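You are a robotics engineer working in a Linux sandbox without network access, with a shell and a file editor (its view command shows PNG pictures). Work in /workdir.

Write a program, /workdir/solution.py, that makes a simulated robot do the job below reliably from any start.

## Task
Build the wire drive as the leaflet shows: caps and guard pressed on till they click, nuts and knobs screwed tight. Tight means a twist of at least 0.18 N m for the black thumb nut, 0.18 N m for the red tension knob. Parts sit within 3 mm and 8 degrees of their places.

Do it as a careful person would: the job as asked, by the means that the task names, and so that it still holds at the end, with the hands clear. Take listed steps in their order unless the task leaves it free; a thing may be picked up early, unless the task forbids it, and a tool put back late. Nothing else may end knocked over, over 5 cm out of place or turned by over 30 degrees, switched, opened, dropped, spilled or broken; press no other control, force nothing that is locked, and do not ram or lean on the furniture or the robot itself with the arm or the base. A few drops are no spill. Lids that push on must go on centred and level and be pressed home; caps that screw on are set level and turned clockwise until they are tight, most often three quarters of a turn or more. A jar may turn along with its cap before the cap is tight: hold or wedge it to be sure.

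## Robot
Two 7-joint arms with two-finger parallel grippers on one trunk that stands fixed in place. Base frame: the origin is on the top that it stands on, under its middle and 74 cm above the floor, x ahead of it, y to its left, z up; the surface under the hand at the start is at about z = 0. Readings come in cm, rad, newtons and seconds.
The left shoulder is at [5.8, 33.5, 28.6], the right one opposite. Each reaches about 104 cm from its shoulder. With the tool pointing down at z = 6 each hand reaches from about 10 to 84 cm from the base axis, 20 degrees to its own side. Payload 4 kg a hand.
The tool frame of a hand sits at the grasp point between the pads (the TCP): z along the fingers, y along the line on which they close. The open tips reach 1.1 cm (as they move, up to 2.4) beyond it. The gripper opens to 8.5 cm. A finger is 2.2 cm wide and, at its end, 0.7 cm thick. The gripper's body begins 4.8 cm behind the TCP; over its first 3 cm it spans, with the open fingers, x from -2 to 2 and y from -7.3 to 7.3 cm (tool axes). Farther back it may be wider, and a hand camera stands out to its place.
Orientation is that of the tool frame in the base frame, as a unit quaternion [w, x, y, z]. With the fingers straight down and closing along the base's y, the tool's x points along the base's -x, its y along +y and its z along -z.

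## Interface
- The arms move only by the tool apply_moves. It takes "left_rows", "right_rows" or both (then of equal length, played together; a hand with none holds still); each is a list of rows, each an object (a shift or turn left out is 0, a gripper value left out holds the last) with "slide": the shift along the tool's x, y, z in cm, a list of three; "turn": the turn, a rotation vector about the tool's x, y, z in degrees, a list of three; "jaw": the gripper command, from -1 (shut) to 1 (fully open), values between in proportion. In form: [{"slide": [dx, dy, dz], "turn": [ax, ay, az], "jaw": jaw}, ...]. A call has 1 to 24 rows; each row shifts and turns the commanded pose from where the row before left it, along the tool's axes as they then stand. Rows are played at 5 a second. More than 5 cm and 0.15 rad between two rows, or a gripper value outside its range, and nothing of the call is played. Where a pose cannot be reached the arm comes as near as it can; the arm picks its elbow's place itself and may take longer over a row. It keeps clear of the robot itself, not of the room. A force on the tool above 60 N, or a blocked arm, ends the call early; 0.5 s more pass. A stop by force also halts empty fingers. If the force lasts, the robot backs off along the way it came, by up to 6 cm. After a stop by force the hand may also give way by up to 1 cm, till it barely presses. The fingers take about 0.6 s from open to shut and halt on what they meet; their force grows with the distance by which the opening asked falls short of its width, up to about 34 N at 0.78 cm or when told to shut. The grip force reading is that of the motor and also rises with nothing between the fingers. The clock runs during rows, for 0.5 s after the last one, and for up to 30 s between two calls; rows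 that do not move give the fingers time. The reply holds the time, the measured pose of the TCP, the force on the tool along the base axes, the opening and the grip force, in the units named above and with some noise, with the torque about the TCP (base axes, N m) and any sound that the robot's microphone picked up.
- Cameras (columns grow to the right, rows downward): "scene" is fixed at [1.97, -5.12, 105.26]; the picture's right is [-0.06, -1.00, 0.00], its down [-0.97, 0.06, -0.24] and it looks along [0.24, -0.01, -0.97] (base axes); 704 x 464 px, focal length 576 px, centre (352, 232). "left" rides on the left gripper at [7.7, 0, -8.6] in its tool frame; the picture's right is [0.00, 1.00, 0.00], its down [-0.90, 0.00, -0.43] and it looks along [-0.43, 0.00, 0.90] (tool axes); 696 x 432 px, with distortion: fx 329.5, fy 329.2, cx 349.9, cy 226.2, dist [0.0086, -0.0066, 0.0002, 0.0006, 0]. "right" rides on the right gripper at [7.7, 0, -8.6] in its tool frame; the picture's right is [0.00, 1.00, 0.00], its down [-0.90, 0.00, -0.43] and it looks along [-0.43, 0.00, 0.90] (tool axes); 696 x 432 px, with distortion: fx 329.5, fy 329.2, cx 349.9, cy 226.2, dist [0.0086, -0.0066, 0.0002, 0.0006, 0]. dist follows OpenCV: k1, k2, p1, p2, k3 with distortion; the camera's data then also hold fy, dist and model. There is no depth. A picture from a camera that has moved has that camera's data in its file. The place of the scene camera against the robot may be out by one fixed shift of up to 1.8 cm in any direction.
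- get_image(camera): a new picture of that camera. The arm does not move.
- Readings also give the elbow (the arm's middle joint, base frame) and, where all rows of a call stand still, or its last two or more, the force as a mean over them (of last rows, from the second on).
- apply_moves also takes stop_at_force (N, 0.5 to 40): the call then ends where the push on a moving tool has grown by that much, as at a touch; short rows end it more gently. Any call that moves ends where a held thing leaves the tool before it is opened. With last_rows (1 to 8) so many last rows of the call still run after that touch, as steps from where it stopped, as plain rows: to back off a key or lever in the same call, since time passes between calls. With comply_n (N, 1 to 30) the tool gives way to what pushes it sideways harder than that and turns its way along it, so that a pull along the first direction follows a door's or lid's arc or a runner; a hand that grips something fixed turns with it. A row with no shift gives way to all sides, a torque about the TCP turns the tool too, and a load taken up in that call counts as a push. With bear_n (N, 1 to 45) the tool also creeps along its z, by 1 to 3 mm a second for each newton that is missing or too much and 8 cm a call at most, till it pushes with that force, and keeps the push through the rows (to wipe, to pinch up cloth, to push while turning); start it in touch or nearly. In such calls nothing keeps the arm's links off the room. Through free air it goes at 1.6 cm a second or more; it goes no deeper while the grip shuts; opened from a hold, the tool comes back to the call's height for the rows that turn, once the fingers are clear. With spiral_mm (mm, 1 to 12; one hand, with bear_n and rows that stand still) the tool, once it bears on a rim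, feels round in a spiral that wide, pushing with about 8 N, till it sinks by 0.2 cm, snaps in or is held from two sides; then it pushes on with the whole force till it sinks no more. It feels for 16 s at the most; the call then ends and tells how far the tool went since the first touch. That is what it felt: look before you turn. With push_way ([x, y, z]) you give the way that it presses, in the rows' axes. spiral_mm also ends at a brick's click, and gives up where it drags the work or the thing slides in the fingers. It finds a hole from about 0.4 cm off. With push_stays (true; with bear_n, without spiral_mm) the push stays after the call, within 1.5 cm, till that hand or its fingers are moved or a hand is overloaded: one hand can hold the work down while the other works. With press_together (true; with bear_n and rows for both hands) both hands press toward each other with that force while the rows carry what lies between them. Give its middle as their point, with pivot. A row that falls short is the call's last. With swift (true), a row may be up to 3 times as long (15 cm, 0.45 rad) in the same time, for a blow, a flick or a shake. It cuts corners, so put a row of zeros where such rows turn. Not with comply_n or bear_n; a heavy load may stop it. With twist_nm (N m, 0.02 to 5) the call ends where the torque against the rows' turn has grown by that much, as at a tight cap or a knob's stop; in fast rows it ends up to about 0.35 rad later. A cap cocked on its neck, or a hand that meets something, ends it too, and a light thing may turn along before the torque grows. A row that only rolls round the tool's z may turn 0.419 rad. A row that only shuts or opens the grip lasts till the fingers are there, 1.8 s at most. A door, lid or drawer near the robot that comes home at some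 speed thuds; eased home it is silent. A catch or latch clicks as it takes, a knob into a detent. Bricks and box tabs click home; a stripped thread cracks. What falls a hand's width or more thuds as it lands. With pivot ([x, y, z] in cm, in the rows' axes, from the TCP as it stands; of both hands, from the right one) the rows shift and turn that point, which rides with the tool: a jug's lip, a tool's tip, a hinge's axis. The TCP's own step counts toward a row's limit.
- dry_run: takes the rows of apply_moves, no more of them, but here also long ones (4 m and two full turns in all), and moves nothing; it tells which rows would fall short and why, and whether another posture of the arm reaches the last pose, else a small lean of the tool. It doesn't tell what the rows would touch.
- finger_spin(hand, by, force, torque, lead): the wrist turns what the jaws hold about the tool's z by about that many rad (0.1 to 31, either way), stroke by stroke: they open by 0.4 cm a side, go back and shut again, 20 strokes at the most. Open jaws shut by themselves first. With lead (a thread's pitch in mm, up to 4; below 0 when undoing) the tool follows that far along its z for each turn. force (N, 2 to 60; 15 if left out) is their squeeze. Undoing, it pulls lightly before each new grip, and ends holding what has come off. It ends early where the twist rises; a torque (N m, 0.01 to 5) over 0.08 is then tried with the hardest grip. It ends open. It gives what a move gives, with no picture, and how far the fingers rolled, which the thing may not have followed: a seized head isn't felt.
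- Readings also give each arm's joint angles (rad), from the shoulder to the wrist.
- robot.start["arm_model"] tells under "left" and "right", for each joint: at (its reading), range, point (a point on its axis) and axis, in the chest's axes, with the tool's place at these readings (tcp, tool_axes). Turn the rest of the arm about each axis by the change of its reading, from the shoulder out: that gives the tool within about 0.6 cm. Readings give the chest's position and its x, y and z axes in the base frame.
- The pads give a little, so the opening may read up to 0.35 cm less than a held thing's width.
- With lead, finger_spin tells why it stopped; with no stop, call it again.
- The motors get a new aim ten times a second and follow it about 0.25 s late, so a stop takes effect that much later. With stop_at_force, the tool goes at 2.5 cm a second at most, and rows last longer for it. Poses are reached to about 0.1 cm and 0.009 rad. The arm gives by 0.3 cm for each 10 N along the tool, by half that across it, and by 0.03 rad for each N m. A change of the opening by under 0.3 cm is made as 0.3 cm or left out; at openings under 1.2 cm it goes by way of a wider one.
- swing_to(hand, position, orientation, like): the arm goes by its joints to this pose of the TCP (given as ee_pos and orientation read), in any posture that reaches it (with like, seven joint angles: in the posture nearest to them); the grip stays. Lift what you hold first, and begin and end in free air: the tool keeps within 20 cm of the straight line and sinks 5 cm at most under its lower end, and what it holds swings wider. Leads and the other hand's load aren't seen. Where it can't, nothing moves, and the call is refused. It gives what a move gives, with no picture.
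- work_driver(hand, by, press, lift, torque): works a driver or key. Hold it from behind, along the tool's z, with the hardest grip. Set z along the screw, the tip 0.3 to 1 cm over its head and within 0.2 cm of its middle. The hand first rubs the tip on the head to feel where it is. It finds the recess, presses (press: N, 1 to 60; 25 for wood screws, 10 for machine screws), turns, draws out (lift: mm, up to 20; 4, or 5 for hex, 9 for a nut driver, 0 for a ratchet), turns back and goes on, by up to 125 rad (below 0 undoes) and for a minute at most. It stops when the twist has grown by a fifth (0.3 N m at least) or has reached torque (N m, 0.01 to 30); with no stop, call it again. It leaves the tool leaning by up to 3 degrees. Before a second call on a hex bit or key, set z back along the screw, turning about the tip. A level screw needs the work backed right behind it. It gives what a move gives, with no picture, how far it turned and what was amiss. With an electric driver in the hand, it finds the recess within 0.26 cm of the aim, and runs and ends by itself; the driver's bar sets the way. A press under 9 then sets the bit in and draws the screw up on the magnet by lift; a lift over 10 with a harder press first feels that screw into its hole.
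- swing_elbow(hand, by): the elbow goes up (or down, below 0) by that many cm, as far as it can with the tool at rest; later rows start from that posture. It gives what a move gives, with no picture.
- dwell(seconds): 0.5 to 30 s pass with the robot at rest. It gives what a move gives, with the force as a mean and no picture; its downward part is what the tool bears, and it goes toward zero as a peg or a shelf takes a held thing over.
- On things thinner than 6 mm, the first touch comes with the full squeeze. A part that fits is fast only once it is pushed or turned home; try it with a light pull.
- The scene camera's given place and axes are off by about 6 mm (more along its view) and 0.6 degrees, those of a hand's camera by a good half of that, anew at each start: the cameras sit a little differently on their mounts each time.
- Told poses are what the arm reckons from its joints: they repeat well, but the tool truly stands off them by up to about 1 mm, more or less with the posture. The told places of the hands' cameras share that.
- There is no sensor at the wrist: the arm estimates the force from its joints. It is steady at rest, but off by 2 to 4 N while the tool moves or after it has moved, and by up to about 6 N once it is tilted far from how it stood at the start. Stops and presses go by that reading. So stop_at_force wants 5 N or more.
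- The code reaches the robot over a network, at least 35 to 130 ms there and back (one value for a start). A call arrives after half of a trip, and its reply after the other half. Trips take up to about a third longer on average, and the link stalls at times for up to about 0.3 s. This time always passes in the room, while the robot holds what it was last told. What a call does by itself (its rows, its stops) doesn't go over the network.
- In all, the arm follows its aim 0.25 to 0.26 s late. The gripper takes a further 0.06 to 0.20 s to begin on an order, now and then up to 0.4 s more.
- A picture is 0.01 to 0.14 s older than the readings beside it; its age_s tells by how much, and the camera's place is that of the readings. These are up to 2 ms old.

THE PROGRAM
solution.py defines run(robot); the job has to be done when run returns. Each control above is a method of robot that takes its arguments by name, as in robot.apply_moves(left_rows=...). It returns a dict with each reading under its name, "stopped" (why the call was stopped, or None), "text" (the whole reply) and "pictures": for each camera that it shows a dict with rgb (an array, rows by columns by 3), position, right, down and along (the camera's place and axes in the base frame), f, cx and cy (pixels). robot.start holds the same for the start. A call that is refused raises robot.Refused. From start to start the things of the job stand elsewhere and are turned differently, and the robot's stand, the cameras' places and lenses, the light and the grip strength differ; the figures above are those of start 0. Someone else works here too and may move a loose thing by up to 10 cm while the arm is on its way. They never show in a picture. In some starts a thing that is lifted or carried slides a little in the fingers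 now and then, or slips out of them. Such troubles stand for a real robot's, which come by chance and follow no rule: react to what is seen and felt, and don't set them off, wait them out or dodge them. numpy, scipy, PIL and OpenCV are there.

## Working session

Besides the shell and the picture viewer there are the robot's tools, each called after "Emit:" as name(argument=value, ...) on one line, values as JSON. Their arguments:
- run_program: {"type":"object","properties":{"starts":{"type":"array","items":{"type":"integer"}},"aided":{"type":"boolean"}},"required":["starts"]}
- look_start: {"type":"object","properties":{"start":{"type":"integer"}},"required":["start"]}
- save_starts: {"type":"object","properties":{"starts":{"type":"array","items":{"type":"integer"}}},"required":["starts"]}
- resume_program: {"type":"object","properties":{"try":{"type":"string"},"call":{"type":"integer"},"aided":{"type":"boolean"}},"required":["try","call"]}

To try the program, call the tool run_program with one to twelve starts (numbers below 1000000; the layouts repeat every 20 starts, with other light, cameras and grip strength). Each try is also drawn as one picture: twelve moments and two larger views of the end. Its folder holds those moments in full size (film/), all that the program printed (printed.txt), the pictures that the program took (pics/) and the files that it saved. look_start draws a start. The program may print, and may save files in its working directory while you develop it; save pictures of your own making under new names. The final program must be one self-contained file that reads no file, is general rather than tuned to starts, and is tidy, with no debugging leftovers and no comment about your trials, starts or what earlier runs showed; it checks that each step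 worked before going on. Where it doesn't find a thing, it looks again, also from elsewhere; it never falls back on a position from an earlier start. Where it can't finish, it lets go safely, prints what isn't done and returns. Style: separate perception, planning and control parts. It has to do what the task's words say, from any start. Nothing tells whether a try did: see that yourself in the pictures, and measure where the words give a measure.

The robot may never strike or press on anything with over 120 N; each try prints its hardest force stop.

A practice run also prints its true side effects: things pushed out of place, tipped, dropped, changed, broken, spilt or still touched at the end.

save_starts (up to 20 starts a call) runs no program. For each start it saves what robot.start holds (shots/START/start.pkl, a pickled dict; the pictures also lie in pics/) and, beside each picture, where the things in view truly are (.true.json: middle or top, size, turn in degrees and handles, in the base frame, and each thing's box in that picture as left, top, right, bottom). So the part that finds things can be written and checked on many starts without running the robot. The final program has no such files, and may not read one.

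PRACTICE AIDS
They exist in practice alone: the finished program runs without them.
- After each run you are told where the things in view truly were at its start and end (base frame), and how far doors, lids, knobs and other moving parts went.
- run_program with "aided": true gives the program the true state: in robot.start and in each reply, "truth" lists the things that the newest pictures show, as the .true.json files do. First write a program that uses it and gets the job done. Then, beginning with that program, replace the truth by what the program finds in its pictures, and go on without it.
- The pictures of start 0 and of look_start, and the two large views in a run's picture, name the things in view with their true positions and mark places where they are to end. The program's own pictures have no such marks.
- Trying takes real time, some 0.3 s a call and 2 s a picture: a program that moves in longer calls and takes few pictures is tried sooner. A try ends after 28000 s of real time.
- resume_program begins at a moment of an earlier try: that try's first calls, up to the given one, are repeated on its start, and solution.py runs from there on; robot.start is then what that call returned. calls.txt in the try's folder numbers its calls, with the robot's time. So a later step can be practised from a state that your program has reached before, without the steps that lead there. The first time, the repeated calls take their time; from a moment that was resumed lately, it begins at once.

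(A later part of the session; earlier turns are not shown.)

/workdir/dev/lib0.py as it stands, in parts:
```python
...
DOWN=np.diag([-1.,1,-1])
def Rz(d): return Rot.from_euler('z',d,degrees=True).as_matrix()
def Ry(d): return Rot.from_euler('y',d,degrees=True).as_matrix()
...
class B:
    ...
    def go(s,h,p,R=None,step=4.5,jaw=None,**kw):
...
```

View /workdir/view/a.png

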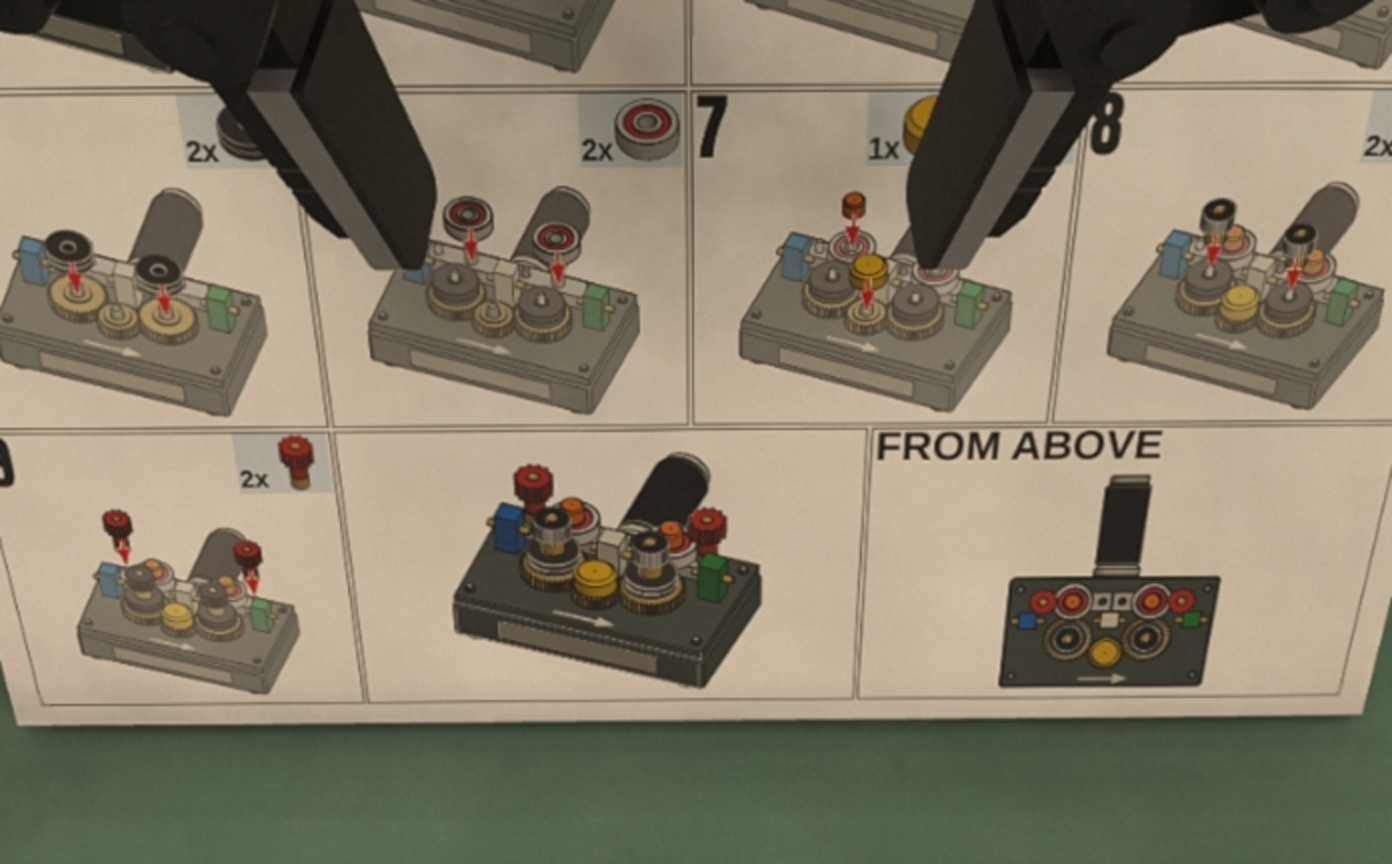

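View /workdir/view/b.png

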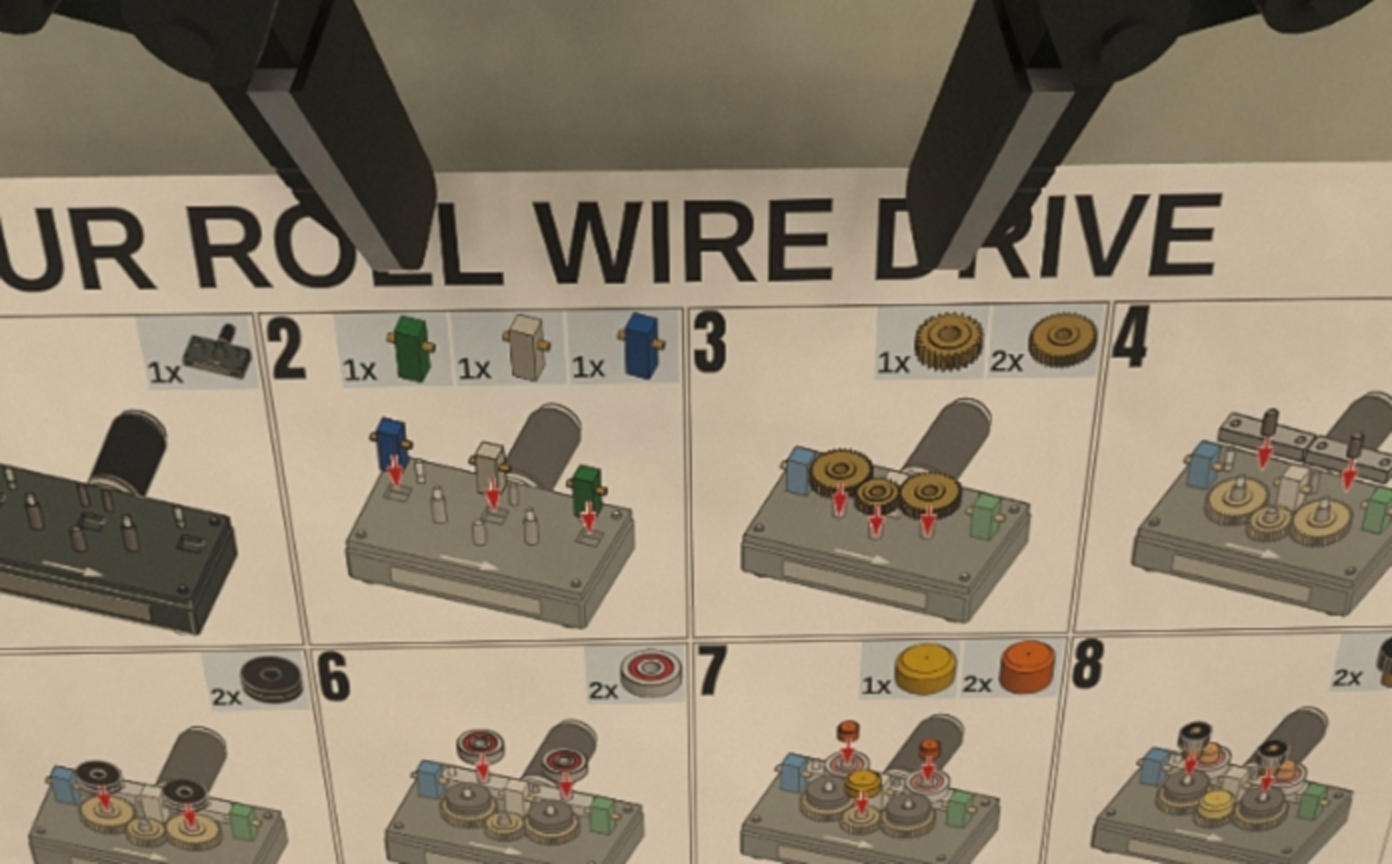

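View /workdir/view/c.png

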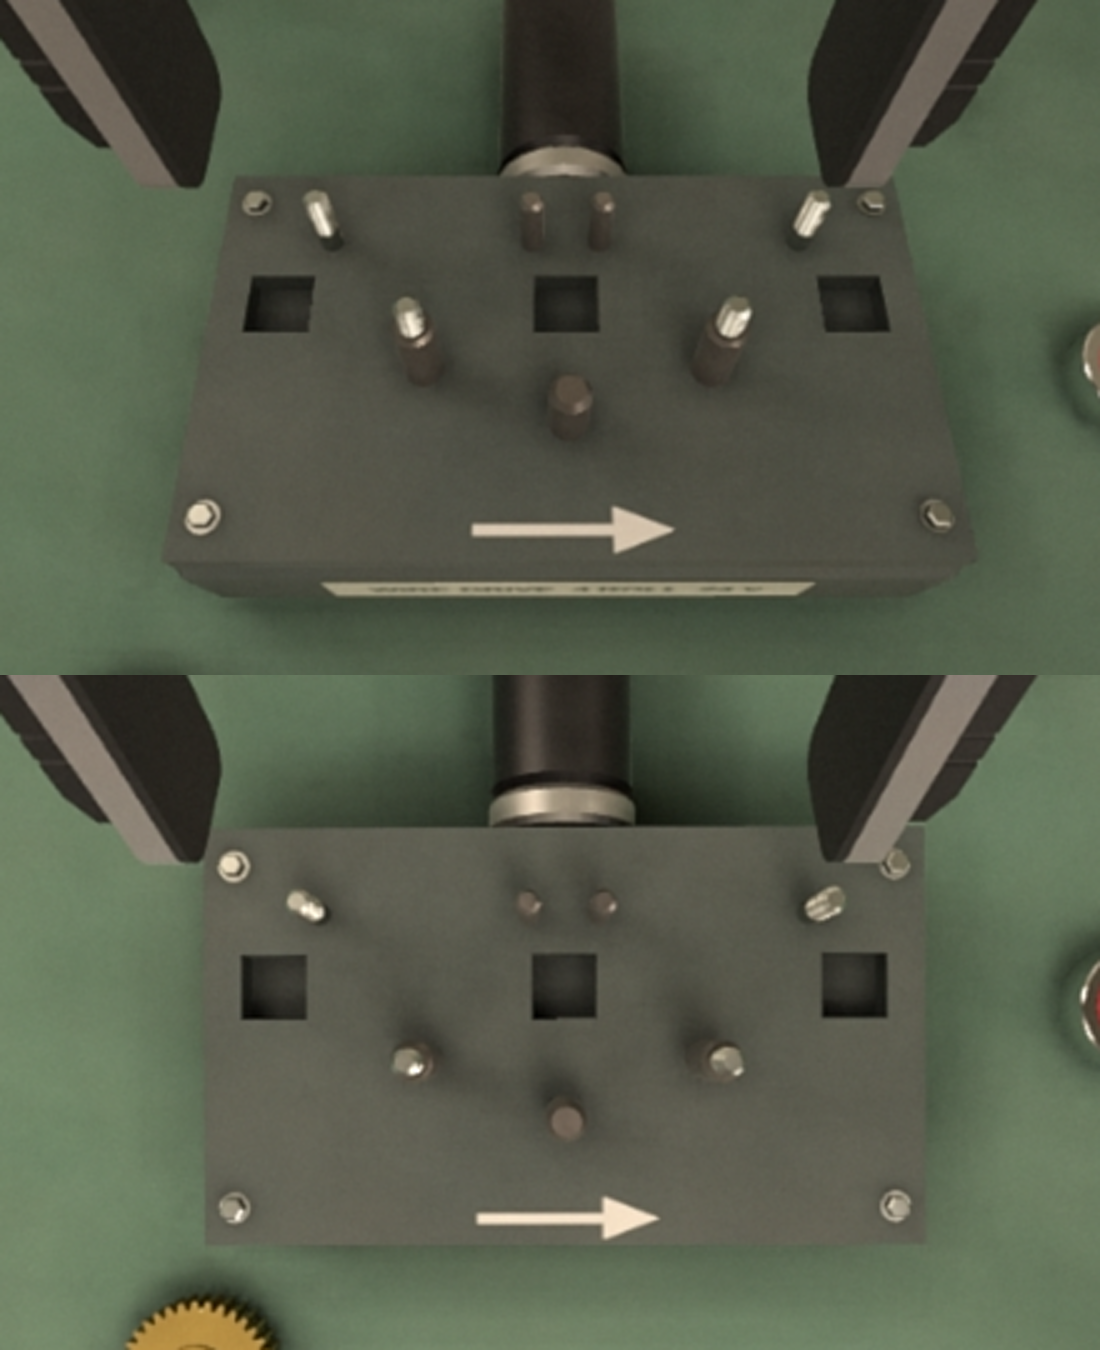

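```bash
cd /workdir; cat dev/lib0.py > solution.py; cat >> solution.py <<'EOF'
def run(robot):
    b=B(robot)
    log=[]
    def look(h,t,d,R,name):
        r=b.look(h,t,d,R)
        log.append(dict(name=name,hand=h,pic=r['pictures'][h],read={k:v for k,v in b.last.items() if k!='pictures'},truth=r.get('truth')))
    b.go('left',[40,45,32],DOWN)
    b.go('right',[40,-10,30],DOWN)
    H=[32,-5,4]
    for yaw,tilt,d in ((0,25,20),(0,0,20),(0,-25,20),(50,0,20),(90,-25,21),(90,10,20),(-50,0,20),(-90,-25,21),(-90,10,20)):
        R=Rz(yaw)@Ry(tilt)@DOWN
        look('right',H,d,R,'house')
    b.go('right',[35,-20,22],DOWN)
    for name,t in (('arm',[34.8,-32.9,1.5]),('proll',[32.5,-23.3,1]),('knob',[43.6,-32,1]),('guard',[22.9,-37.3,1]),('cap',[25.4,-50.1,1])):
        for yaw,tilt in ((0,20),(0,-25),(50,-25)):
            look('right',t,16,Rz(yaw)@Ry(tilt)@DOWN,name)
    b.go('right',[35,-30,28],DOWN)
    for name,t in (('lgear',[47.4,28.6,1]),('sgear',[44.3,19.1,1]),('blue',[50.3,11.9,2]),('froll',[37.2,25.9,1]),('nut',[28,22,1.5])):
        for yaw,tilt in ((0,20),(0,-25)):
            look('left',t,17,Rz(yaw)@Ry(tilt)@DOWN,name)
    pickle.dump(log,open('log.pkl','wb'))
EOF
```

```text
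(no output)
```

Emit:
run_program(starts=[0], aided=true)

```text
start 0: the program ran to its end; ended at 85 s after 72 calls; force stops 0; side effects: none; picture: runs/003_start0/film.png
truly, at the start (base frame, cm): small gear middle [44.3, 19.1, 0.6], turned -116.0 degrees; blue wire guide middle [50.3, 11.9, 2.0], turned -156.0 degrees; white wire guide middle [57.4, 14.9, 2.0], turned -29.0 degrees; green wire guide middle [26.0, 30.8, 2.0], turned 59.0 degrees; large gear middle [47.4, 28.6, 0.6], turned 13.0 degrees; grooved feed roll middle [18.4, 13.3, 0.6], turned 170.0 degrees; pressure arm middle [34.8, -32.9, 1.6], turned 140.0 degrees; pressure roll middle [18.0, -28.2, 0.6], turned 27.0 degrees; large gear middle [21.3, 4.9, 0.6], turned -155.0 degrees; grooved feed roll middle [37.2, 25.9, 0.6], turned -100.0 degrees; pressure arm middle [50.2, -40.2, 1.6], turned -129.0 degrees; pressure roll middle [32.5, -23.3, 0.6], turned -129.0 degrees; gear guard middle [22.9, -37.3, 0.7], turned 101.0 degrees; black thumb nut middle [28.0, 22.0, 1.5], turned -6.0 degrees; axle cap middle [25.4, -50.1, 0.6], turned -65.0 degrees; red tension knob middle [43.6, -32.0, 1.1], turned -82.0 degrees
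truly, at the end (base frame, cm): small gear middle [44.3, 19.1, 0.6], turned -116.0 degrees; blue wire guide middle [50.3, 11.9, 2.0], turned -156.0 degrees; white wire guide middle [57.4, 14.9, 2.0], turned -29.0 degrees; green wire guide middle [26.0, 30.8, 2.0], turned 59.0 degrees; large gear middle [47.4, 28.6, 0.6], turned 13.0 degrees; grooved feed roll middle [18.4, 13.3, 0.6], turned 170.0 degrees; pressure arm middle [34.8, -32.9, 1.6], turned 140.0 degrees; pressure roll middle [18.0, -28.2, 0.6], turned 27.0 degrees; large gear middle [21.3, 4.9, 0.6], turned -155.0 degrees; grooved feed roll middle [37.2, 25.9, 0.6], turned -100.0 degrees; pressure arm middle [50.2, -40.2, 1.6], turned -129.0 degrees; pressure roll middle [32.5, -23.3, 0.6], turned -129.0 degrees; gear guard middle [22.9, -37.3, 0.7], turned 101.0 degrees; black thumb nut middle [28.0, 22.0, 1.5], turned -6.0 degrees; axle cap middle [25.4, -50.1, 0.6], turned -65.0 degrees; red tension knob middle [43.6, -32.0, 1.1], turned -82.0 degrees
t go [ 33.05 -32.9    7.12] err [ 1.31  0.   -0.1 ] [-0.02 13.29  0.11] F [1.3, -0.4, -1.5] t 30.8
right go [ 33.68 -34.24   7.12] err [ 0.71  1.24 -0.13] [ -5.74  12.04 -48.75] F [0.2, -0.9, -2.0] t 32.0
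right go [ 35.24 -23.3    6.21] err [0.01 0.09 0.11] [ 0.23 -0.08 -0.04] F [-0.1, -1.1, -1.3] t 33.7
right go [ 30.75 -23.3    6.62] err [ 1.29  0.02 -0.1 ] [ 0.2  13.64  0.16] F [2.9, -0.5, -1.5] t 35.6
right go [ 31.38 -24.64   6.62] err [ 0.69  1.37 -0.12] [ -5.82  12.93 -49.01] F [1.8, 0.0, -1.2] t 36.8
right go [ 46.34 -32.     6.21] err [ 0.07 -0.02  0.13] [ 0.13 -0.19  0.09] F [0.4, 0.6, 1.4] t 39.0
right go [ 41.85 -32.     6.62] err [-0.04  0.   -0.01] [-0.02 -0.29  0.11] F [2.6, -0.9, -2.5] t 41.2
right go [ 42.48 -33.34   6.62] err [ 0.02  0.06 -0.03] [-0.28  0.04 -0.26] F [2.5, -0.7, -2.1] t 44.1
right go [ 25.64 -37.3    6.21] err [ 0.   -0.1   0.06] [ 0.27 -0.08  0.19] F [1.1, 1.4, -1.7] t 46.7
right go [ 21.15 -37.3    6.62] err [ 3.42 -0.05 -0.27] [ 0.   33.38  0.  ] F [2.2, 0.6, -0.8] t 48.0
right go [ 21.78 -38.64   6.62] err [ 2.81  1.3  -0.25] [-14.21  30.53 -47.65] F [1.2, 0.6, -1.2] t 49.3
right go [ 28.14 -50.1    6.21] err [-0.09 -0.12  0.01] [ 0.23  0.15 -0.04] F [0.5, 0.5, -1.8] t 50.6
right go [ 23.65 -50.1    6.62] err [ 1.71 -0.03 -0.17] [-0.34 16.98 -0.07] F [1.7, 0.1, -2.2] t 52.9
right go [ 24.28 -51.44   6.62] err [-0.04 -0.04  0.04] [ 0.   -0.1  -0.09] F [2.9, -0.4, -0.9] t 55.0
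right go [ 35 -30  28] err [ 0.04  0.   -0.03] [0.11 0.11 0.34] F [-0.1, -1.9, -1.8] t 59.2
left go [50.04 28.6   7.2 ] err [0.02 0.16 0.01] [ 0.25 -0.08  0.07] F [0.8, -1.5, 0.4] t 62.0
left go [44.88 28.6   7.26] err [-0.06 -0.13 -0.16] [0.22 0.18 0.05] F [0.7, 0.4, -0.9] t 65.5
left go [46.94 19.1   7.2 ] err [-0.04  0.01  0.16] [-0.72 -0.08 -0.11] F [0.9, 0.0, 1.4] t 68.3
left go [41.78 19.1   7.26] err [ 0.03 -0.03 -0.07] [ 0.27  0.04 -0.17] F [0.0, -0.9, -0.5] t 71.2
left go [52.94 11.9   8.2 ] err [0.04 0.05 0.09] [-0.13 -0.19 -0.09] F [1.5, -0.6, -1.3] t 74.3
left go [47.78 11.9   8.26] err [-0.06  0.06 -0.08] [-0.05  0.04  0.22] F [0.3, -0.9, -0.7] t 76.5
left go [39.84 25.9   7.2 ] err [ 0.09 -0.07  0.12] [ 0.15 -0.19  0.21] F [0.9, -2.6, 0.1] t 78.8
left go [34.68 25.9   7.26] err [1.2  0.05 0.02] [ 0.27 10.52 -0.17] F [2.5, -2.1, -0.6] t 81.0
left go [30.64 22.    7.7 ] err [ 0.01 -0.07  0.02] [-0.13 -0.08 -0.09] F [2.2, 0.1, 0.9] t 83.5
left go [25.48 22.    7.76] err [ 2.3   0.03 -0.04] [-0.05 19.73  0.22] F [0.8, -1.6, -1.0] t 85.1
```

```bash
cd /workdir; ls runs/003_start0; cat > dev/v1.py <<'EOF'
import pickle,cv2,numpy as np
L=pickle.load(open('runs/003_start0/log.pkl','rb'))
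def proj(p,X):
    d=np.array(X,float)-p['position']; z=d@p['along']
    return np.array([p['cx']+p['f']*(d@p['right'])/z,p['cy']+p['f']*(d@p['down'])/z])
T={'arm':[34.8,-32.9,1.5],'proll':[32.5,-23.3,1],'knob':[43.6,-32,1],'guard':[22.9,-37.3,1],'cap':[25.4,-50.1,1],'lgear':[47.4,28.6,1],'sgear':[44.3,19.1,1],'blue':[50.3,11.9,2],'froll':[37.2,25.9,1],'nut':[28,22,1.5]}
def crop(e,r):
    p=e['pic']; c=proj(p,T[e['name']]); im=p['rgb'][:,:,::-1]
    im=cv2.getRectSubPix(np.ascontiguousarray(im),(2*r,2*r),tuple(map(float,c)))[::-1,::-1]
    return cv2.resize(im,(320,320),interpolation=cv2.INTER_CUBIC)
R={'arm':85,'proll':50,'knob':55,'guard':45,'cap':35,'lgear':55,'sgear':45,'blue':50,'froll':50,'nut':45}
t=[crop(e,R[e['name']]) for e in L[9:24]]
cv2.imwrite('view/a.png',np.hstack([np.vstack(t[i:i+3]) for i in range(0,15,3)]))
t=[crop(e,R[e['name']]) for e in L[24:]]
cv2.imwrite('view/b.png',np.hstack([np.vstack(t[i:i+2]) for i in range(0,10,2)]))
t=[cv2.resize(L[i]['pic']['rgb'][::-1,::-1,::-1][70:370,130:570],None,fx=1.7,fy=1.7,interpolation=cv2.INTER_CUBIC) for i in (2,3,4,7)]
cv2.imwrite('view/c.png',np.vstack([np.hstack(t[:2]),np.hstack(t[2:])]))
print(L[0]['truth'][:2])
EOF
python3 dev/v1.py; head -12 runs/003_start0/printed.txt
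```

```text
calls.txt
film
film.png
log.pkl
pics
printed.txt
solution.py
[{'name': 'small gear', 'centre': [44.3, 19.1, 0.6], 'size': [3.2, 3.2, 1.2], 'yaw': -116.0, 'tilt': 0, 'foot_top_z': [0.0, 1.2]}, {'name': 'blue wire guide', 'centre': [50.3, 11.9, 2.0], 'size': [3.0, 1.6, 4.0], 'yaw': -156.0, 'tilt': 0, 'foot_top_z': [0.0, 4.0]}]
left go [40 45 32] err [ 0.01 -0.06  0.03] [-0.23 -0.23  0.  ] F [1.8, -0.2, 0.1] t 2.0
right go [ 40 -10  30] err [-0.05 -0.1  -0.02] [-0.11  0.   -0.11] F [2.2, -1.1, -0.7] t 3.2
right go [35.14 -5.   12.95] err [ 0.03  0.07 -0.  ] [0.   0.29 0.  ] F [0.3, -0.1, 0.0] t 4.8
right go [31.07 -5.   13.44] err [ 0.03 -0.02  0.06] [ 0.34 -0.46 -0.11] F [0.7, -1.1, -1.2] t 6.3
right go [27.16 -5.   12.16] err [-0.    0.04  0.03] [-0.11 -0.07 -0.02] F [1.7, -1.6, -0.9] t 8.0
right go [31.4  -5.72 13.44] err [ 0.02 -0.06 -0.04] [0.01 0.26 0.16] F [2.3, -0.4, -1.3] t 10.5
right go [ 32.   -10.61  12.8 ] err [-0.01 -0.01 -0.06] [ 0.08 -0.24 -0.05] F [0.4, -1.0, 0.1] t 12.5
right go [32.   -4.28 13.46] err [-0.04  0.06  0.06] [-0.14  0.07 -0.09] F [1.9, -1.3, -2.3] t 14.2
right go [31.4  -4.28 13.44] err [ 0.06 -0.06 -0.15] [-0.1   0.05 -0.05] F [1.3, -1.0, -1.0] t 18.7
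right go [32.    0.61 12.8 ] err [-0.07  0.03  0.04] [0.01 0.05 0.24] F [0.5, 0.1, 0.1] t 20.6
right go [32.   -5.72 13.46] err [-0.05 -0.02 -0.06] [ 0.06 -0.34  0.21] F [1.7, 1.0, -1.6] t 22.3
right go [ 35 -20  22] err [ 0.09 -0.07 -0.04] [ 0.11  0.34 -0.11] F [1.0, 0.7, -0.6] t 25.4
```

View /workdir/view/a.png

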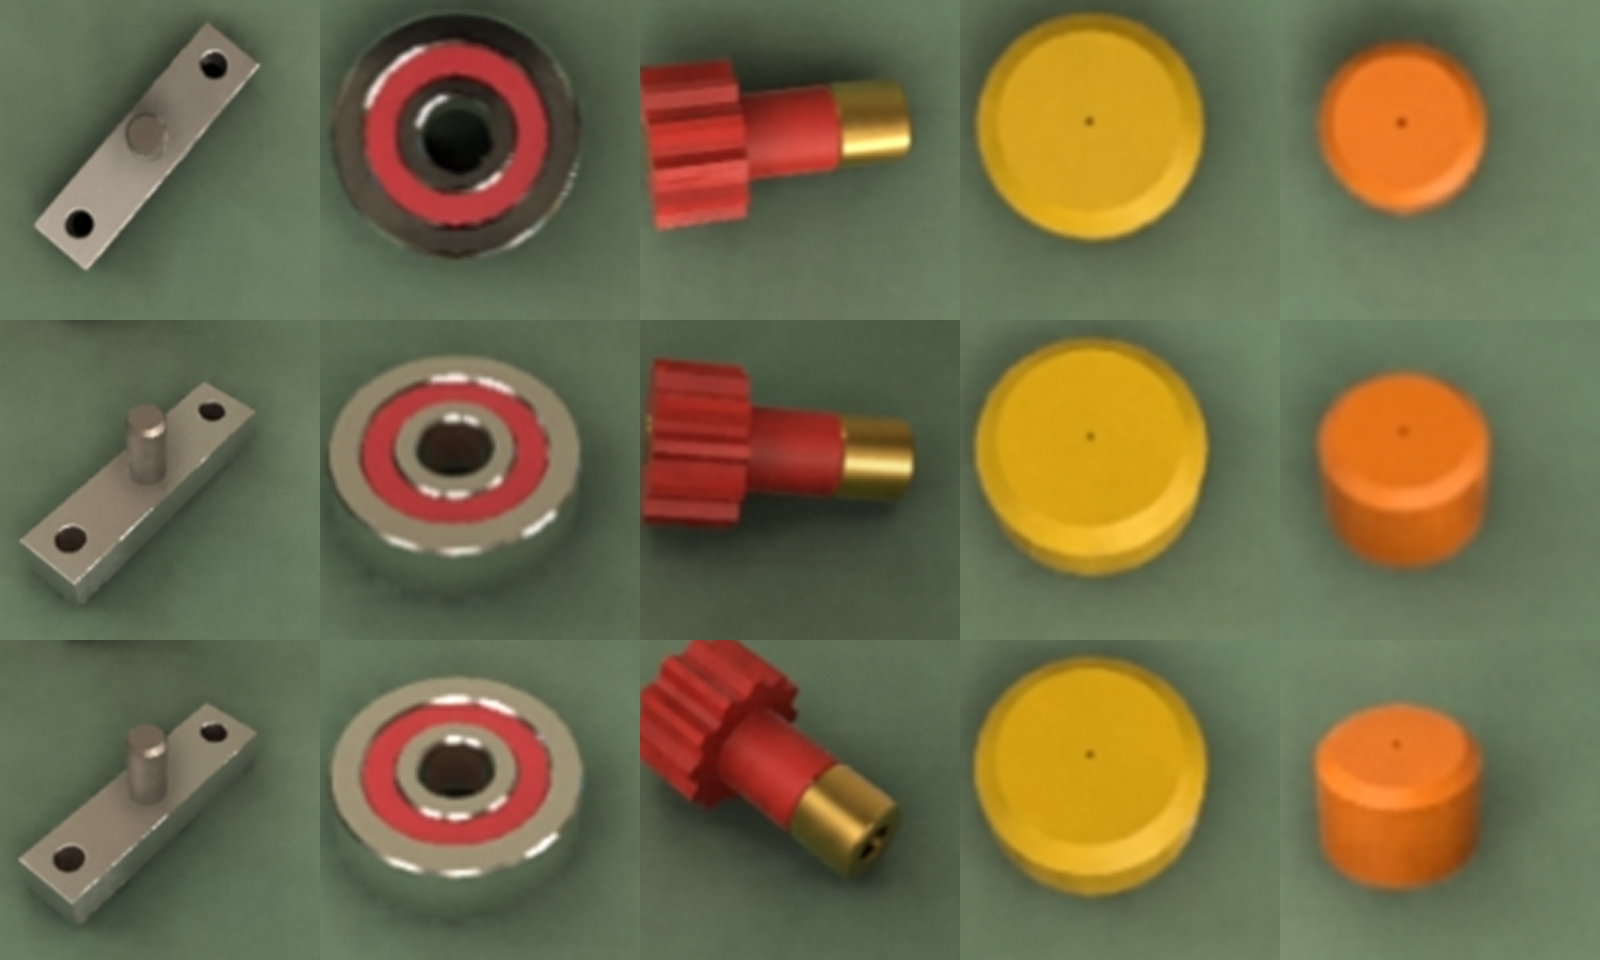

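View /workdir/view/b.png

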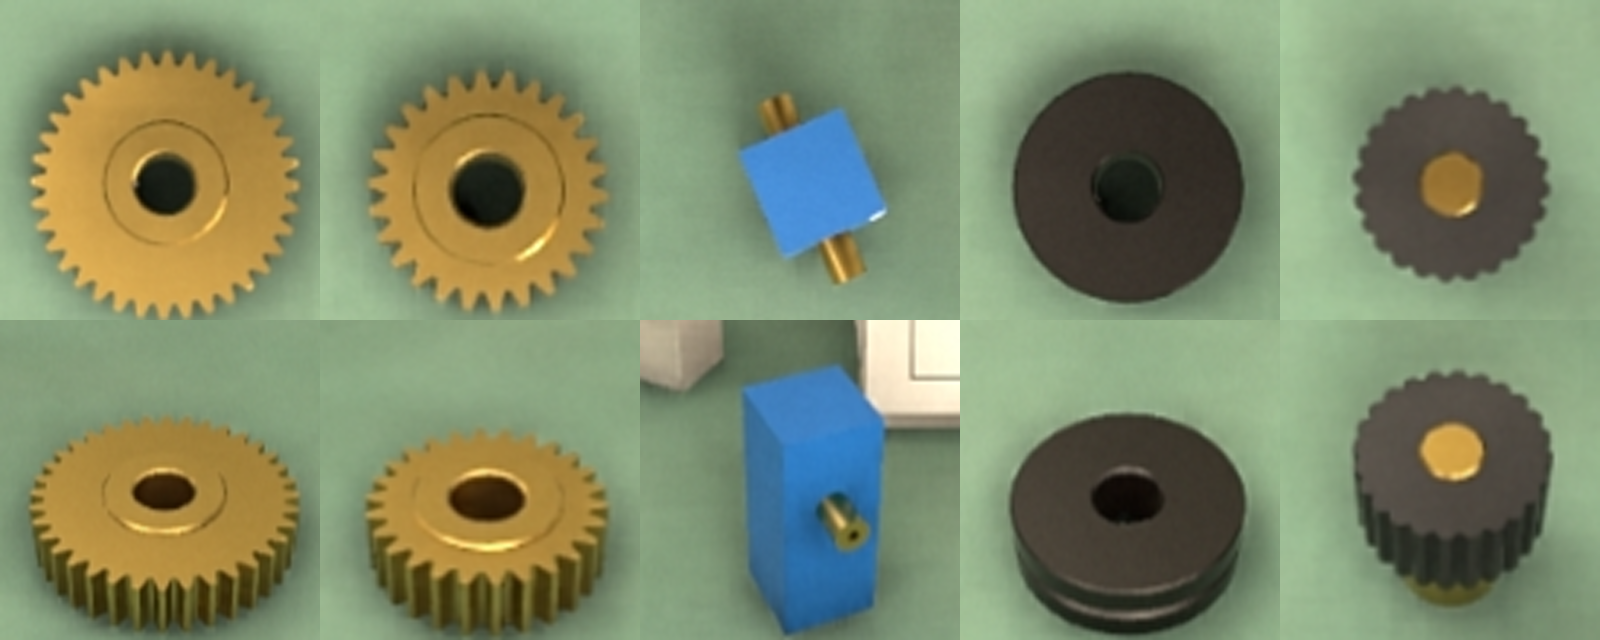

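View /workdir/view/c.png

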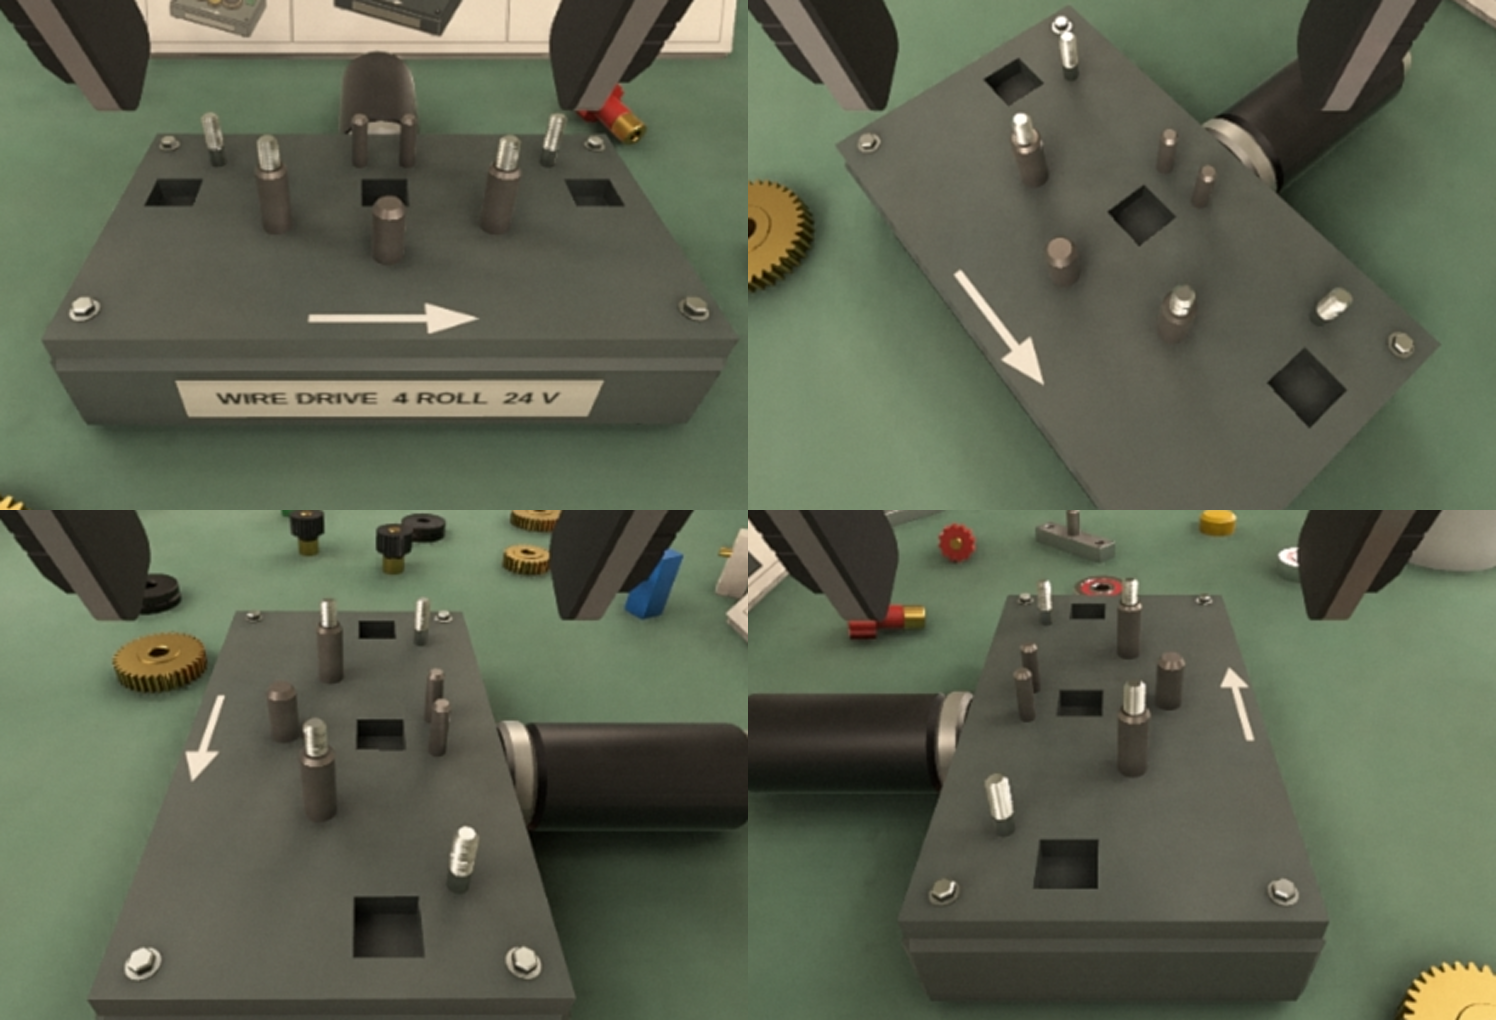

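```bash
cd /workdir; cat > dev/geo.py <<'EOF'
import pickle,cv2,numpy as np
from scipy.spatial.transform import Rotation as Rot
from scipy.ndimage import map_coordinates, gaussian_filter
from scipy.optimize import least_squares
def camR(p):
    M=np.array([p['right'],p['down'],p['along']],float).T
    U,_,V=np.linalg.svd(M); return U@V
def proj(p,X,corr=np.zeros(6),R=None):
    R=camR(p) if R is None else R
    c=np.array(p['position'])+R@corr[:3]; R=R@Rot.from_rotvec(corr[3:]).as_matrix()
    d=(np.array(X,float)-c)@R
    x,y=d[...,0]/d[...,2],d[...,1]/d[...,2]
    k1,k2,p1,p2,k3=p.get('dist',[0]*5); r2=x*x+y*y; g=1+k1*r2+k2*r2*r2+k3*r2**3
    xd=x*g+2*p1*x*y+p2*(r2+2*x*x); yd=y*g+p1*(r2+2*y*y)+2*p2*x*y
    return np.stack([p['cx']+p['f']*xd,p['cy']+p.get('fy',p['f'])*yd],-1)
def rect(p,fn,corr=np.zeros(6)):
    uv=proj(p,fn,corr).astype(np.float32)
    return cv2.remap(np.ascontiguousarray(p['rgb'][:,:,::-1]),uv[...,0],uv[...,1],cv2.INTER_CUBIC)
EOF
cat > dev/v2.py <<'EOF'
import sys; sys.path.insert(0,'dev')
from geo import *
L=pickle.load(open('runs/003_start0/log.pkl','rb'))
u,v=np.meshgrid(np.arange(-11,11,.04),np.arange(7,-7,-.04))
out=[]
for i in (0,2,4,7):
    X=np.stack([32+v,-5-u,np.full_like(u,4.0)],-1)
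    im=rect(L[i]['pic'],X)
    for k in range(-10,11,2): cv2.line(im,(int((k+11)/.04),0),(int((k+11)/.04),350),(0,255,255) if k==0 else (90,120,120),1)
    for k in range(-6,7,2): cv2.line(im,(0,int((7-k)/.04)),(550,int((7-k)/.04)),(0,255,255) if k==0 else (90,120,120),1)
    out.append(im)
cv2.imwrite('view/a.png',np.vstack([np.hstack(out[:2]),np.hstack(out[2:])]))
EOF
python3 dev/v2.py
```

```text
(no output)
```

View /workdir/view/a.png

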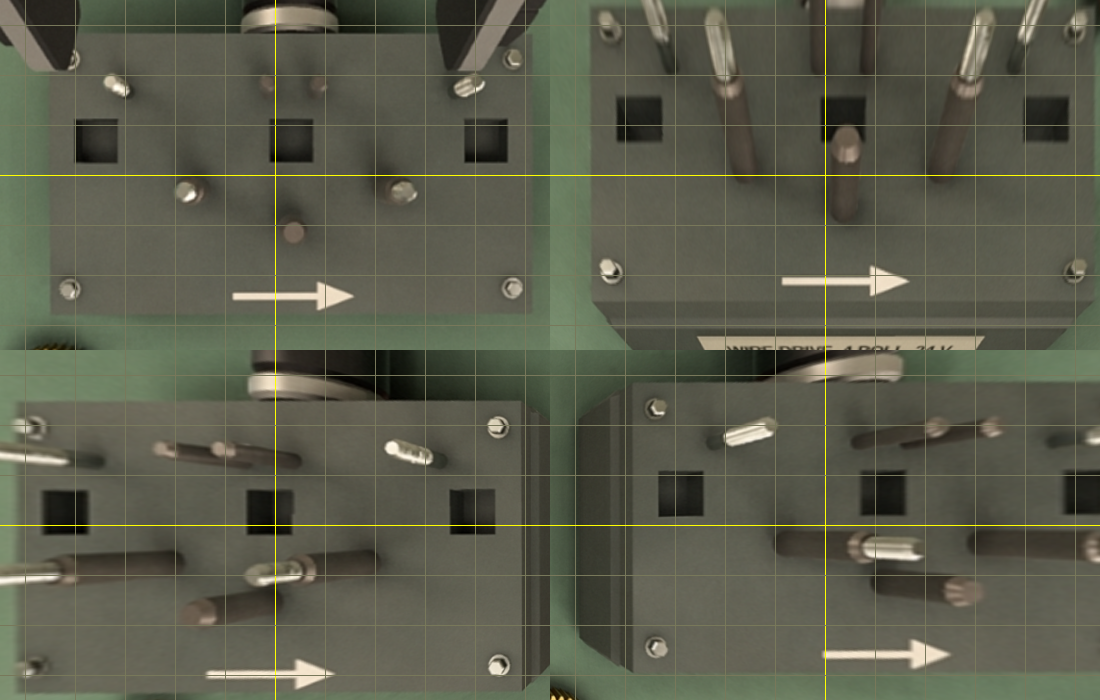

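```bash
cd /workdir; cat > dev/ba.py <<'EOF'
import sys; sys.path.insert(0,'dev')
from geo import *
L=pickle.load(open('runs/003_start0/log.pkl','rb'))[:9]
names=['x','y','yaw','h','W','D','su','sv','s','a0','a1','a2','av','aw','ah']
P0=dict(x=32.0,y=-5.6,yaw=-89.5,h=4.7,W=18.6,D=10.8,su=7.5,sv=1.25,s=1.7,a0=-2.3,a1=1.0,a2=2.4,av=-4.75,aw=.15,ah=.58)
def world(P,uvz):
    a=np.radians(P['yaw']); c,s=np.cos(a),np.sin(a)
    uvz=np.array(uvz,float)
    return np.stack([P['x']+c*uvz[...,0]-s*uvz[...,1],P['y']+s*uvz[...,0]+c*uvz[...,1],P['h']+uvz[...,2]],-1)
def segs(P):
    out=[]
    def poly(pts,sign,n,tag):
        for i in range(len(pts)): out.append((np.array(pts[i]),np.array(pts[(i+1)%len(pts)]),sign,n if np.isscalar(n) else n[i],tag))
    sq=lambda u,v,a,b:[(u-a,v-b),(u+a,v-b),(u+a,v+b),(u-a,v+b)]
    poly(sq(0,0,P['W']/2,P['D']/2),0,16,'plate')
    for k in (-1,0,1): poly(sq(k*P['su'],P['sv'],P['s']/2,P['s']/2),1,6,'sock')
    v=P['av']
    poly([(P['a0'],v-P['aw']),(P['a1'],v-P['aw']),(P['a1'],v-P['ah']),(P['a2'],v),(P['a1'],v+P['ah']),(P['a1'],v+P['aw']),(P['a0'],v+P['aw'])],-1,[8,1,5,5,1,8,1],'arrow')
    X=[];N=[];S=[];T=[]
    for a,b,sg,n,tag in out:
        t=(b-a)/np.linalg.norm(b-a)
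        for f in (np.linspace(.15,.85,n) if n>1 else [.5]):
            X.append([*(a+f*(b-a)),0]);N.append([t[0],t[1],0]);S.append(sg);T.append(tag)
    return np.array(X),np.array(N),np.array(S),np.array(T)
def measure(p,P,corr,rng):
    X,T,S,tag=segs(P)
    a=proj(p,world(P,X),corr); b=proj(p,world(P,X+.01*T),corr); t=b-a; t/=np.linalg.norm(t,axis=1)[:,None]
    n=np.stack([-t[:,1],t[:,0]],1)
    im=p['rgb'].astype(float)
    k=np.arange(-rng,rng+.01,.25)
    pts=a[:,None]+k[None,:,None]*n[:,None]
    prof=np.stack([map_coordinates(gaussian_filter(im[...,c],.6),[pts[...,1],pts[...,0]],order=3,mode='nearest') for c in range(3)],-1)
    g=np.gradient(prof,axis=1)*4
    sc=np.where(S[:,None]==0,np.linalg.norm(g,axis=2),(g.sum(2)/1.73)*S[:,None])
    i=np.clip(sc.argmax(1),1,len(k)-2); r=np.arange(len(i))
    y0,y1,y2=sc[r,i-1],sc[r,i],sc[r,i+1]
    off=k[i]+.25*np.clip(.5*(y0-y2)/(y0-2*y1+y2-1e-9),-1,1)
    ok=(y1>4)&(abs(off)<rng-.4)&(a[:,0]>5)&(a[:,0]<690)&(a[:,1]>5)&(a[:,1]<427)
    return a+off[:,None]*n,n,ok,tag
if __name__=='__main__':
    P=dict(P0);corr=np.zeros(6)
    # coarse start from the hand-read middles of the sockets and the arrow tip
    obs={0:[(97,141),(291,141),(486,141),(354,296)],2:[(89,119),(293,119),(496,119),(359,281)],4:[(66,163),(270,162),(473,161),(335,324)],7:[(131,143),(334,143),(537,142),(400,304)]}
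    px={i:proj(L[i]['pic'],np.array([[32+7-q[1]*.04,-5-(q[0]*.04-11),4] for q in o])) for i,o in obs.items()}
    def f(z):
        Q=dict(P);Q.update(zip(['x','y','yaw','h','su'],z[:5]))
        X=world(Q,[(-Q['su'],Q['sv'],0),(0,Q['sv'],0),(Q['su'],Q['sv'],0),(Q['a2'],Q['av'],0)])
        return np.concatenate([(proj(L[i]['pic'],X,z[5:])-px[i]).ravel() for i in obs]+[z[5:8]/.3,z[8:]/.006])
    r=least_squares(f,[P[k] for k in ['x','y','yaw','h','su']]+[0]*6); print(np.round(r.x,3),np.abs(r.fun).max())
    P.update(zip(['x','y','yaw','h','su'],r.x[:5]));corr=r.x[5:]
    free=len(sys.argv)>1
    dv=np.zeros((9,6))
    for rng in (5,3,2,2):
        M=[measure(e['pic'],P,corr+dv[i],rng) for i,e in enumerate(L)]
        def f(z):
            Q=dict(zip(names,z)); X=world(Q,segs(Q)[0]); c=z[15:21]; d=z[21:].reshape(9,6)
            return np.concatenate([(((proj(e['pic'],X,c+d[i])-m[0])*m[1]).sum(1))[m[2]] for i,(e,m) in enumerate(zip(L,M))]+[(d[:,:3]/.03*.3).ravel(),(d[:,3:]/.001*.3).ravel()])
        r=least_squares(f,np.r_[[P[k] for k in names],corr,dv.ravel()],loss='soft_l1',f_scale=.2,x_scale='jac')
        P=dict(zip(names,r.x));corr=r.x[15:21];dv=r.x[21:].reshape(9,6)
        print({k:round(float(v),3) for k,v in P.items()},np.round(corr,4),np.median(abs(r.fun)))
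    print(np.round(dv*[1,1,1,57.3,57.3,57.3],3))
    pickle.dump((P,corr,dv),open('dev/ba.pkl','wb'))
EOF
python3 dev/ba.py
```

```text
[ 3.1588e+01 -6.0130e+00 -8.9943e+01  4.3830e+00  7.5310e+00 -2.8700e-01
 -4.1700e-01  3.0600e-01  3.0000e-03 -4.0000e-03  0.0000e+00] 1.3883691535234524
{'x': 31.557, 'y': -6.032, 'yaw': -89.971, 'h': 4.397, 'W': 19.096, 'D': 11.113, 'su': 7.699, 'sv': 1.316, 's': 1.719, 'a0': -2.326, 'a1': 1.013, 'a2': 2.514, 'av': -4.826, 'aw': 0.139, 'ah': 0.583} [-0.3141 -0.4287 -0.158   0.0022 -0.0031  0.0005] 0.12180133277132421
{'x': 31.559, 'y': -6.039, 'yaw': -89.967, 'h': 4.408, 'W': 19.217, 'D': 11.175, 'su': 7.748, 'sv': 1.321, 's': 1.73, 'a0': -2.339, 'a1': 1.021, 'a2': 2.533, 'av': -4.861, 'aw': 0.14, 'ah': 0.587} [-3.180e-01 -4.272e-01 -2.956e-01  2.300e-03 -3.000e-03  3.000e-04] 0.12012297466526481
{'x': 31.563, 'y': -6.044, 'yaw': -89.957, 'h': 4.409, 'W': 19.28, 'D': 11.2, 'su': 7.773, 'sv': 1.321, 's': 1.736, 'a0': -2.348, 'a1': 1.023, 'a2': 2.541, 'av': -4.88, 'aw': 0.14, 'ah': 0.589} [-3.188e-01 -4.300e-01 -3.607e-01  2.300e-03 -3.100e-03  2.000e-04] 0.11076574357791365
{'x': 31.564, 'y': -6.043, 'yaw': -89.959, 'h': 4.407, 'W': 19.258, 'D': 11.187, 'su': 7.765, 'sv': 1.319, 's': 1.734, 'a0': -2.345, 'a1': 1.022, 'a2': 2.538, 'av': -4.875, 'aw': 0.14, 'ah': 0.589} [-3.178e-01 -4.296e-01 -3.371e-01  2.300e-03 -3.100e-03  2.000e-04] 0.10932826891400585
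[[-0.024 -0.013  0.     0.013 -0.011 -0.018]
 [-0.002 -0.023 -0.005  0.011 -0.032 -0.011]
 [ 0.008 -0.02  -0.004 -0.022  0.002 -0.029]
 [ 0.004  0.012  0.     0.023  0.026 -0.011]
 [-0.001  0.005 -0.003  0.05  -0.006 -0.021]
 [-0.009  0.027 -0.028  0.068  0.002  0.008]
 [ 0.004  0.017  0.014 -0.016 -0.007  0.022]
 [ 0.005  0.004  0.003 -0.101  0.081  0.073]
 [ 0.009 -0.009  0.02  -0.094 -0.012  0.022]]
```

```bash
cd /workdir; cat > dev/v3.py <<'EOF'
import sys; sys.path.insert(0,'dev')
from geo import *
import json
L=pickle.load(open('runs/003_start0/log.pkl','rb'))
for e in L[:12]:
    r=e['read']; h=e['hand']; print(e['name'],r[h+'_joint angles'],r[h+'_elbow'],r.get(h+" joints allow a turn about the tool's z of"))
print(L[6]['read']['text'][:200]); print(L[10]['read']['text'][:400])
im=np.full((800,1400,3),255,np.uint8)
col={'small gear':(0,160,200),'large gear':(0,120,160),'blue wire guide':(255,0,0),'white wire guide':(180,180,180),'green wire guide':(0,180,0),'grooved feed roll':(0,0,0),'pressure arm':(120,120,120),'pressure roll':(150,0,200),'gear guard':(0,230,255),'black thumb nut':(80,40,40),'axle cap':(0,130,255),'red tension knob':(0,0,255)}
P=lambda x,y:(int(700-y*10),int(780-x*10))
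md=[]
for i in range(20):
    T=json.load(open(f'shots/{i}/pics/000_scene.true.json'))['things']
    for t in T: cv2.circle(im,P(*t['centre'][:2]),6,col[t['name']],-1)
    C=np.array([t['centre'][:2] for t in T]); D=np.linalg.norm(C[:,None]-C,axis=2)+np.eye(len(C))*99
    md.append((len(T),round(D.min(),1)))
print(md)
for y in (33,-33,0): cv2.circle(im,P(6 if y else 0,y),46,(0,0,0),1)
for k in range(0,80,10): cv2.line(im,P(k,70),P(k,-70),(200,200,200)); cv2.putText(im,str(k),P(k,69),0,.5,(0,0,0))
for k in range(-70,71,10): cv2.line(im,P(0,k),P(80,k),(200,200,200)); cv2.putText(im,str(k),P(-1.5,k),0,.5,(0,0,0))
cv2.imwrite('view/a.png',cv2.resize(im,None,fx=.75,fy=.75,interpolation=cv2.INTER_AREA))
EOF
python3 dev/v3.py
```

```text
house [0.173, 0.815, -0.712, 1.562, 0.197, 1.246, 2.255] [36.0, -28.42, 57.7] [6.283, -1.571]
house [0.368, 0.475, -0.639, 1.991, 0.398, 0.791, 1.902] [23.91, -26.8, 66.19] [6.283, -1.92]
house [1.222, 0.358, -0.08, 2.299, 0.935, 0.567, 1.021] [11.51, -19.39, 68.01] [5.934, -2.269]
house [0.133, 0.607, -0.988, 1.983, 0.646, 0.908, 2.555] [29.52, -30.69, 63.4] [6.283, -1.047]
house [-0.576, 0.958, -1.531, 2.32, 1.162, 0.705, 3.054] [33.91, -52.5, 53.3] [6.283, -0.175]
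house [0.199, 0.902, -1.267, 1.801, 0.901, 1.365, 2.953] [38.2, -27.5, 55.1] [6.283, -0.349]
house [0.333, 0.522, -0.709, 1.955, 0.454, 0.831, 0.976] [25.7, -26.89, 65.3] [5.585, -2.793]
house [0.848, 0.775, -0.374, 1.468, 0.431, 1.382, 0.222] [25.81, -11.39, 58.79] [4.538, -3.316]
house [0.225, 0.414, -0.616, 2.103, 0.209, 0.574, 0.621] [22.29, -29.9, 67.21] [5.061, -3.491]
arm [-0.578, 0.871, -0.915, 1.911, 0.644, 1.114, 2.459] [32.32, -51.1, 56.11] [6.283, -1.222]
arm [-0.656, 0.531, -0.876, 2.525, 1.491, 0.422, 1.604] [22.1, -46.3, 65.12] [4.712, -1.396]
arm [-0.805, 0.679, -1.138, 2.531, 1.534, 0.635, 1.555] [23.39, -52.41, 61.7] [4.712, -1.396]
clock: 18.7
left_ee_pos: [39.99, 44.96, 32.03]
left_orientation: [0.001, 0.0, 1.0, -0.001]
left_contact_force: [0.1, -0.3, -0.4]
left_moment: [0.15, -0.15, 0.05]
left_gripper_width: 8.53
left_finger_f
clock: 30.8
left_ee_pos: [39.99, 44.95, 32.03]
left_orientation: [0.001, 0.0, 1.0, -0.001]
left_contact_force: [0.1, -0.9, -1.2]
left_moment: [0.25, -0.16, 0.06]
left_gripper_width: 8.53
left_finger_force: 0.1
left_joint angles: [-1.306, 0.389, -1.339, 1.649, 0.382, 1.41, 3.061]
left_elbow: [9.01, 48.09, 67.81]
right_ee_pos: [34.36, -32.9, 7.02]
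right_orientation: [0.102, -0.001, 0.995, 0.0]
right
[(16, np.float64(7.7)), (16, np.float64(6.3)), (16, np.float64(6.4)), (16, np.float64(7.7)), (16, np.float64(5.4)), (16, np.float64(6.5)), (16, np.float64(6.9)), (16, np.float64(8.1)), (16, np.float64(5.8)), (16, np.float64(6.7)), (16, np.float64(7.5)), (16, np.float64(6.2)), (16, np.float64(5.9)), (16, np.float64(5.4)), (16, np.float64(6.1)), (16, np.float64(5.3)), (16, np.float64(6.5)), (16, np.float64(6.4)), (16, np.float64(6.4)), (16, np.float64(7.1))]
```

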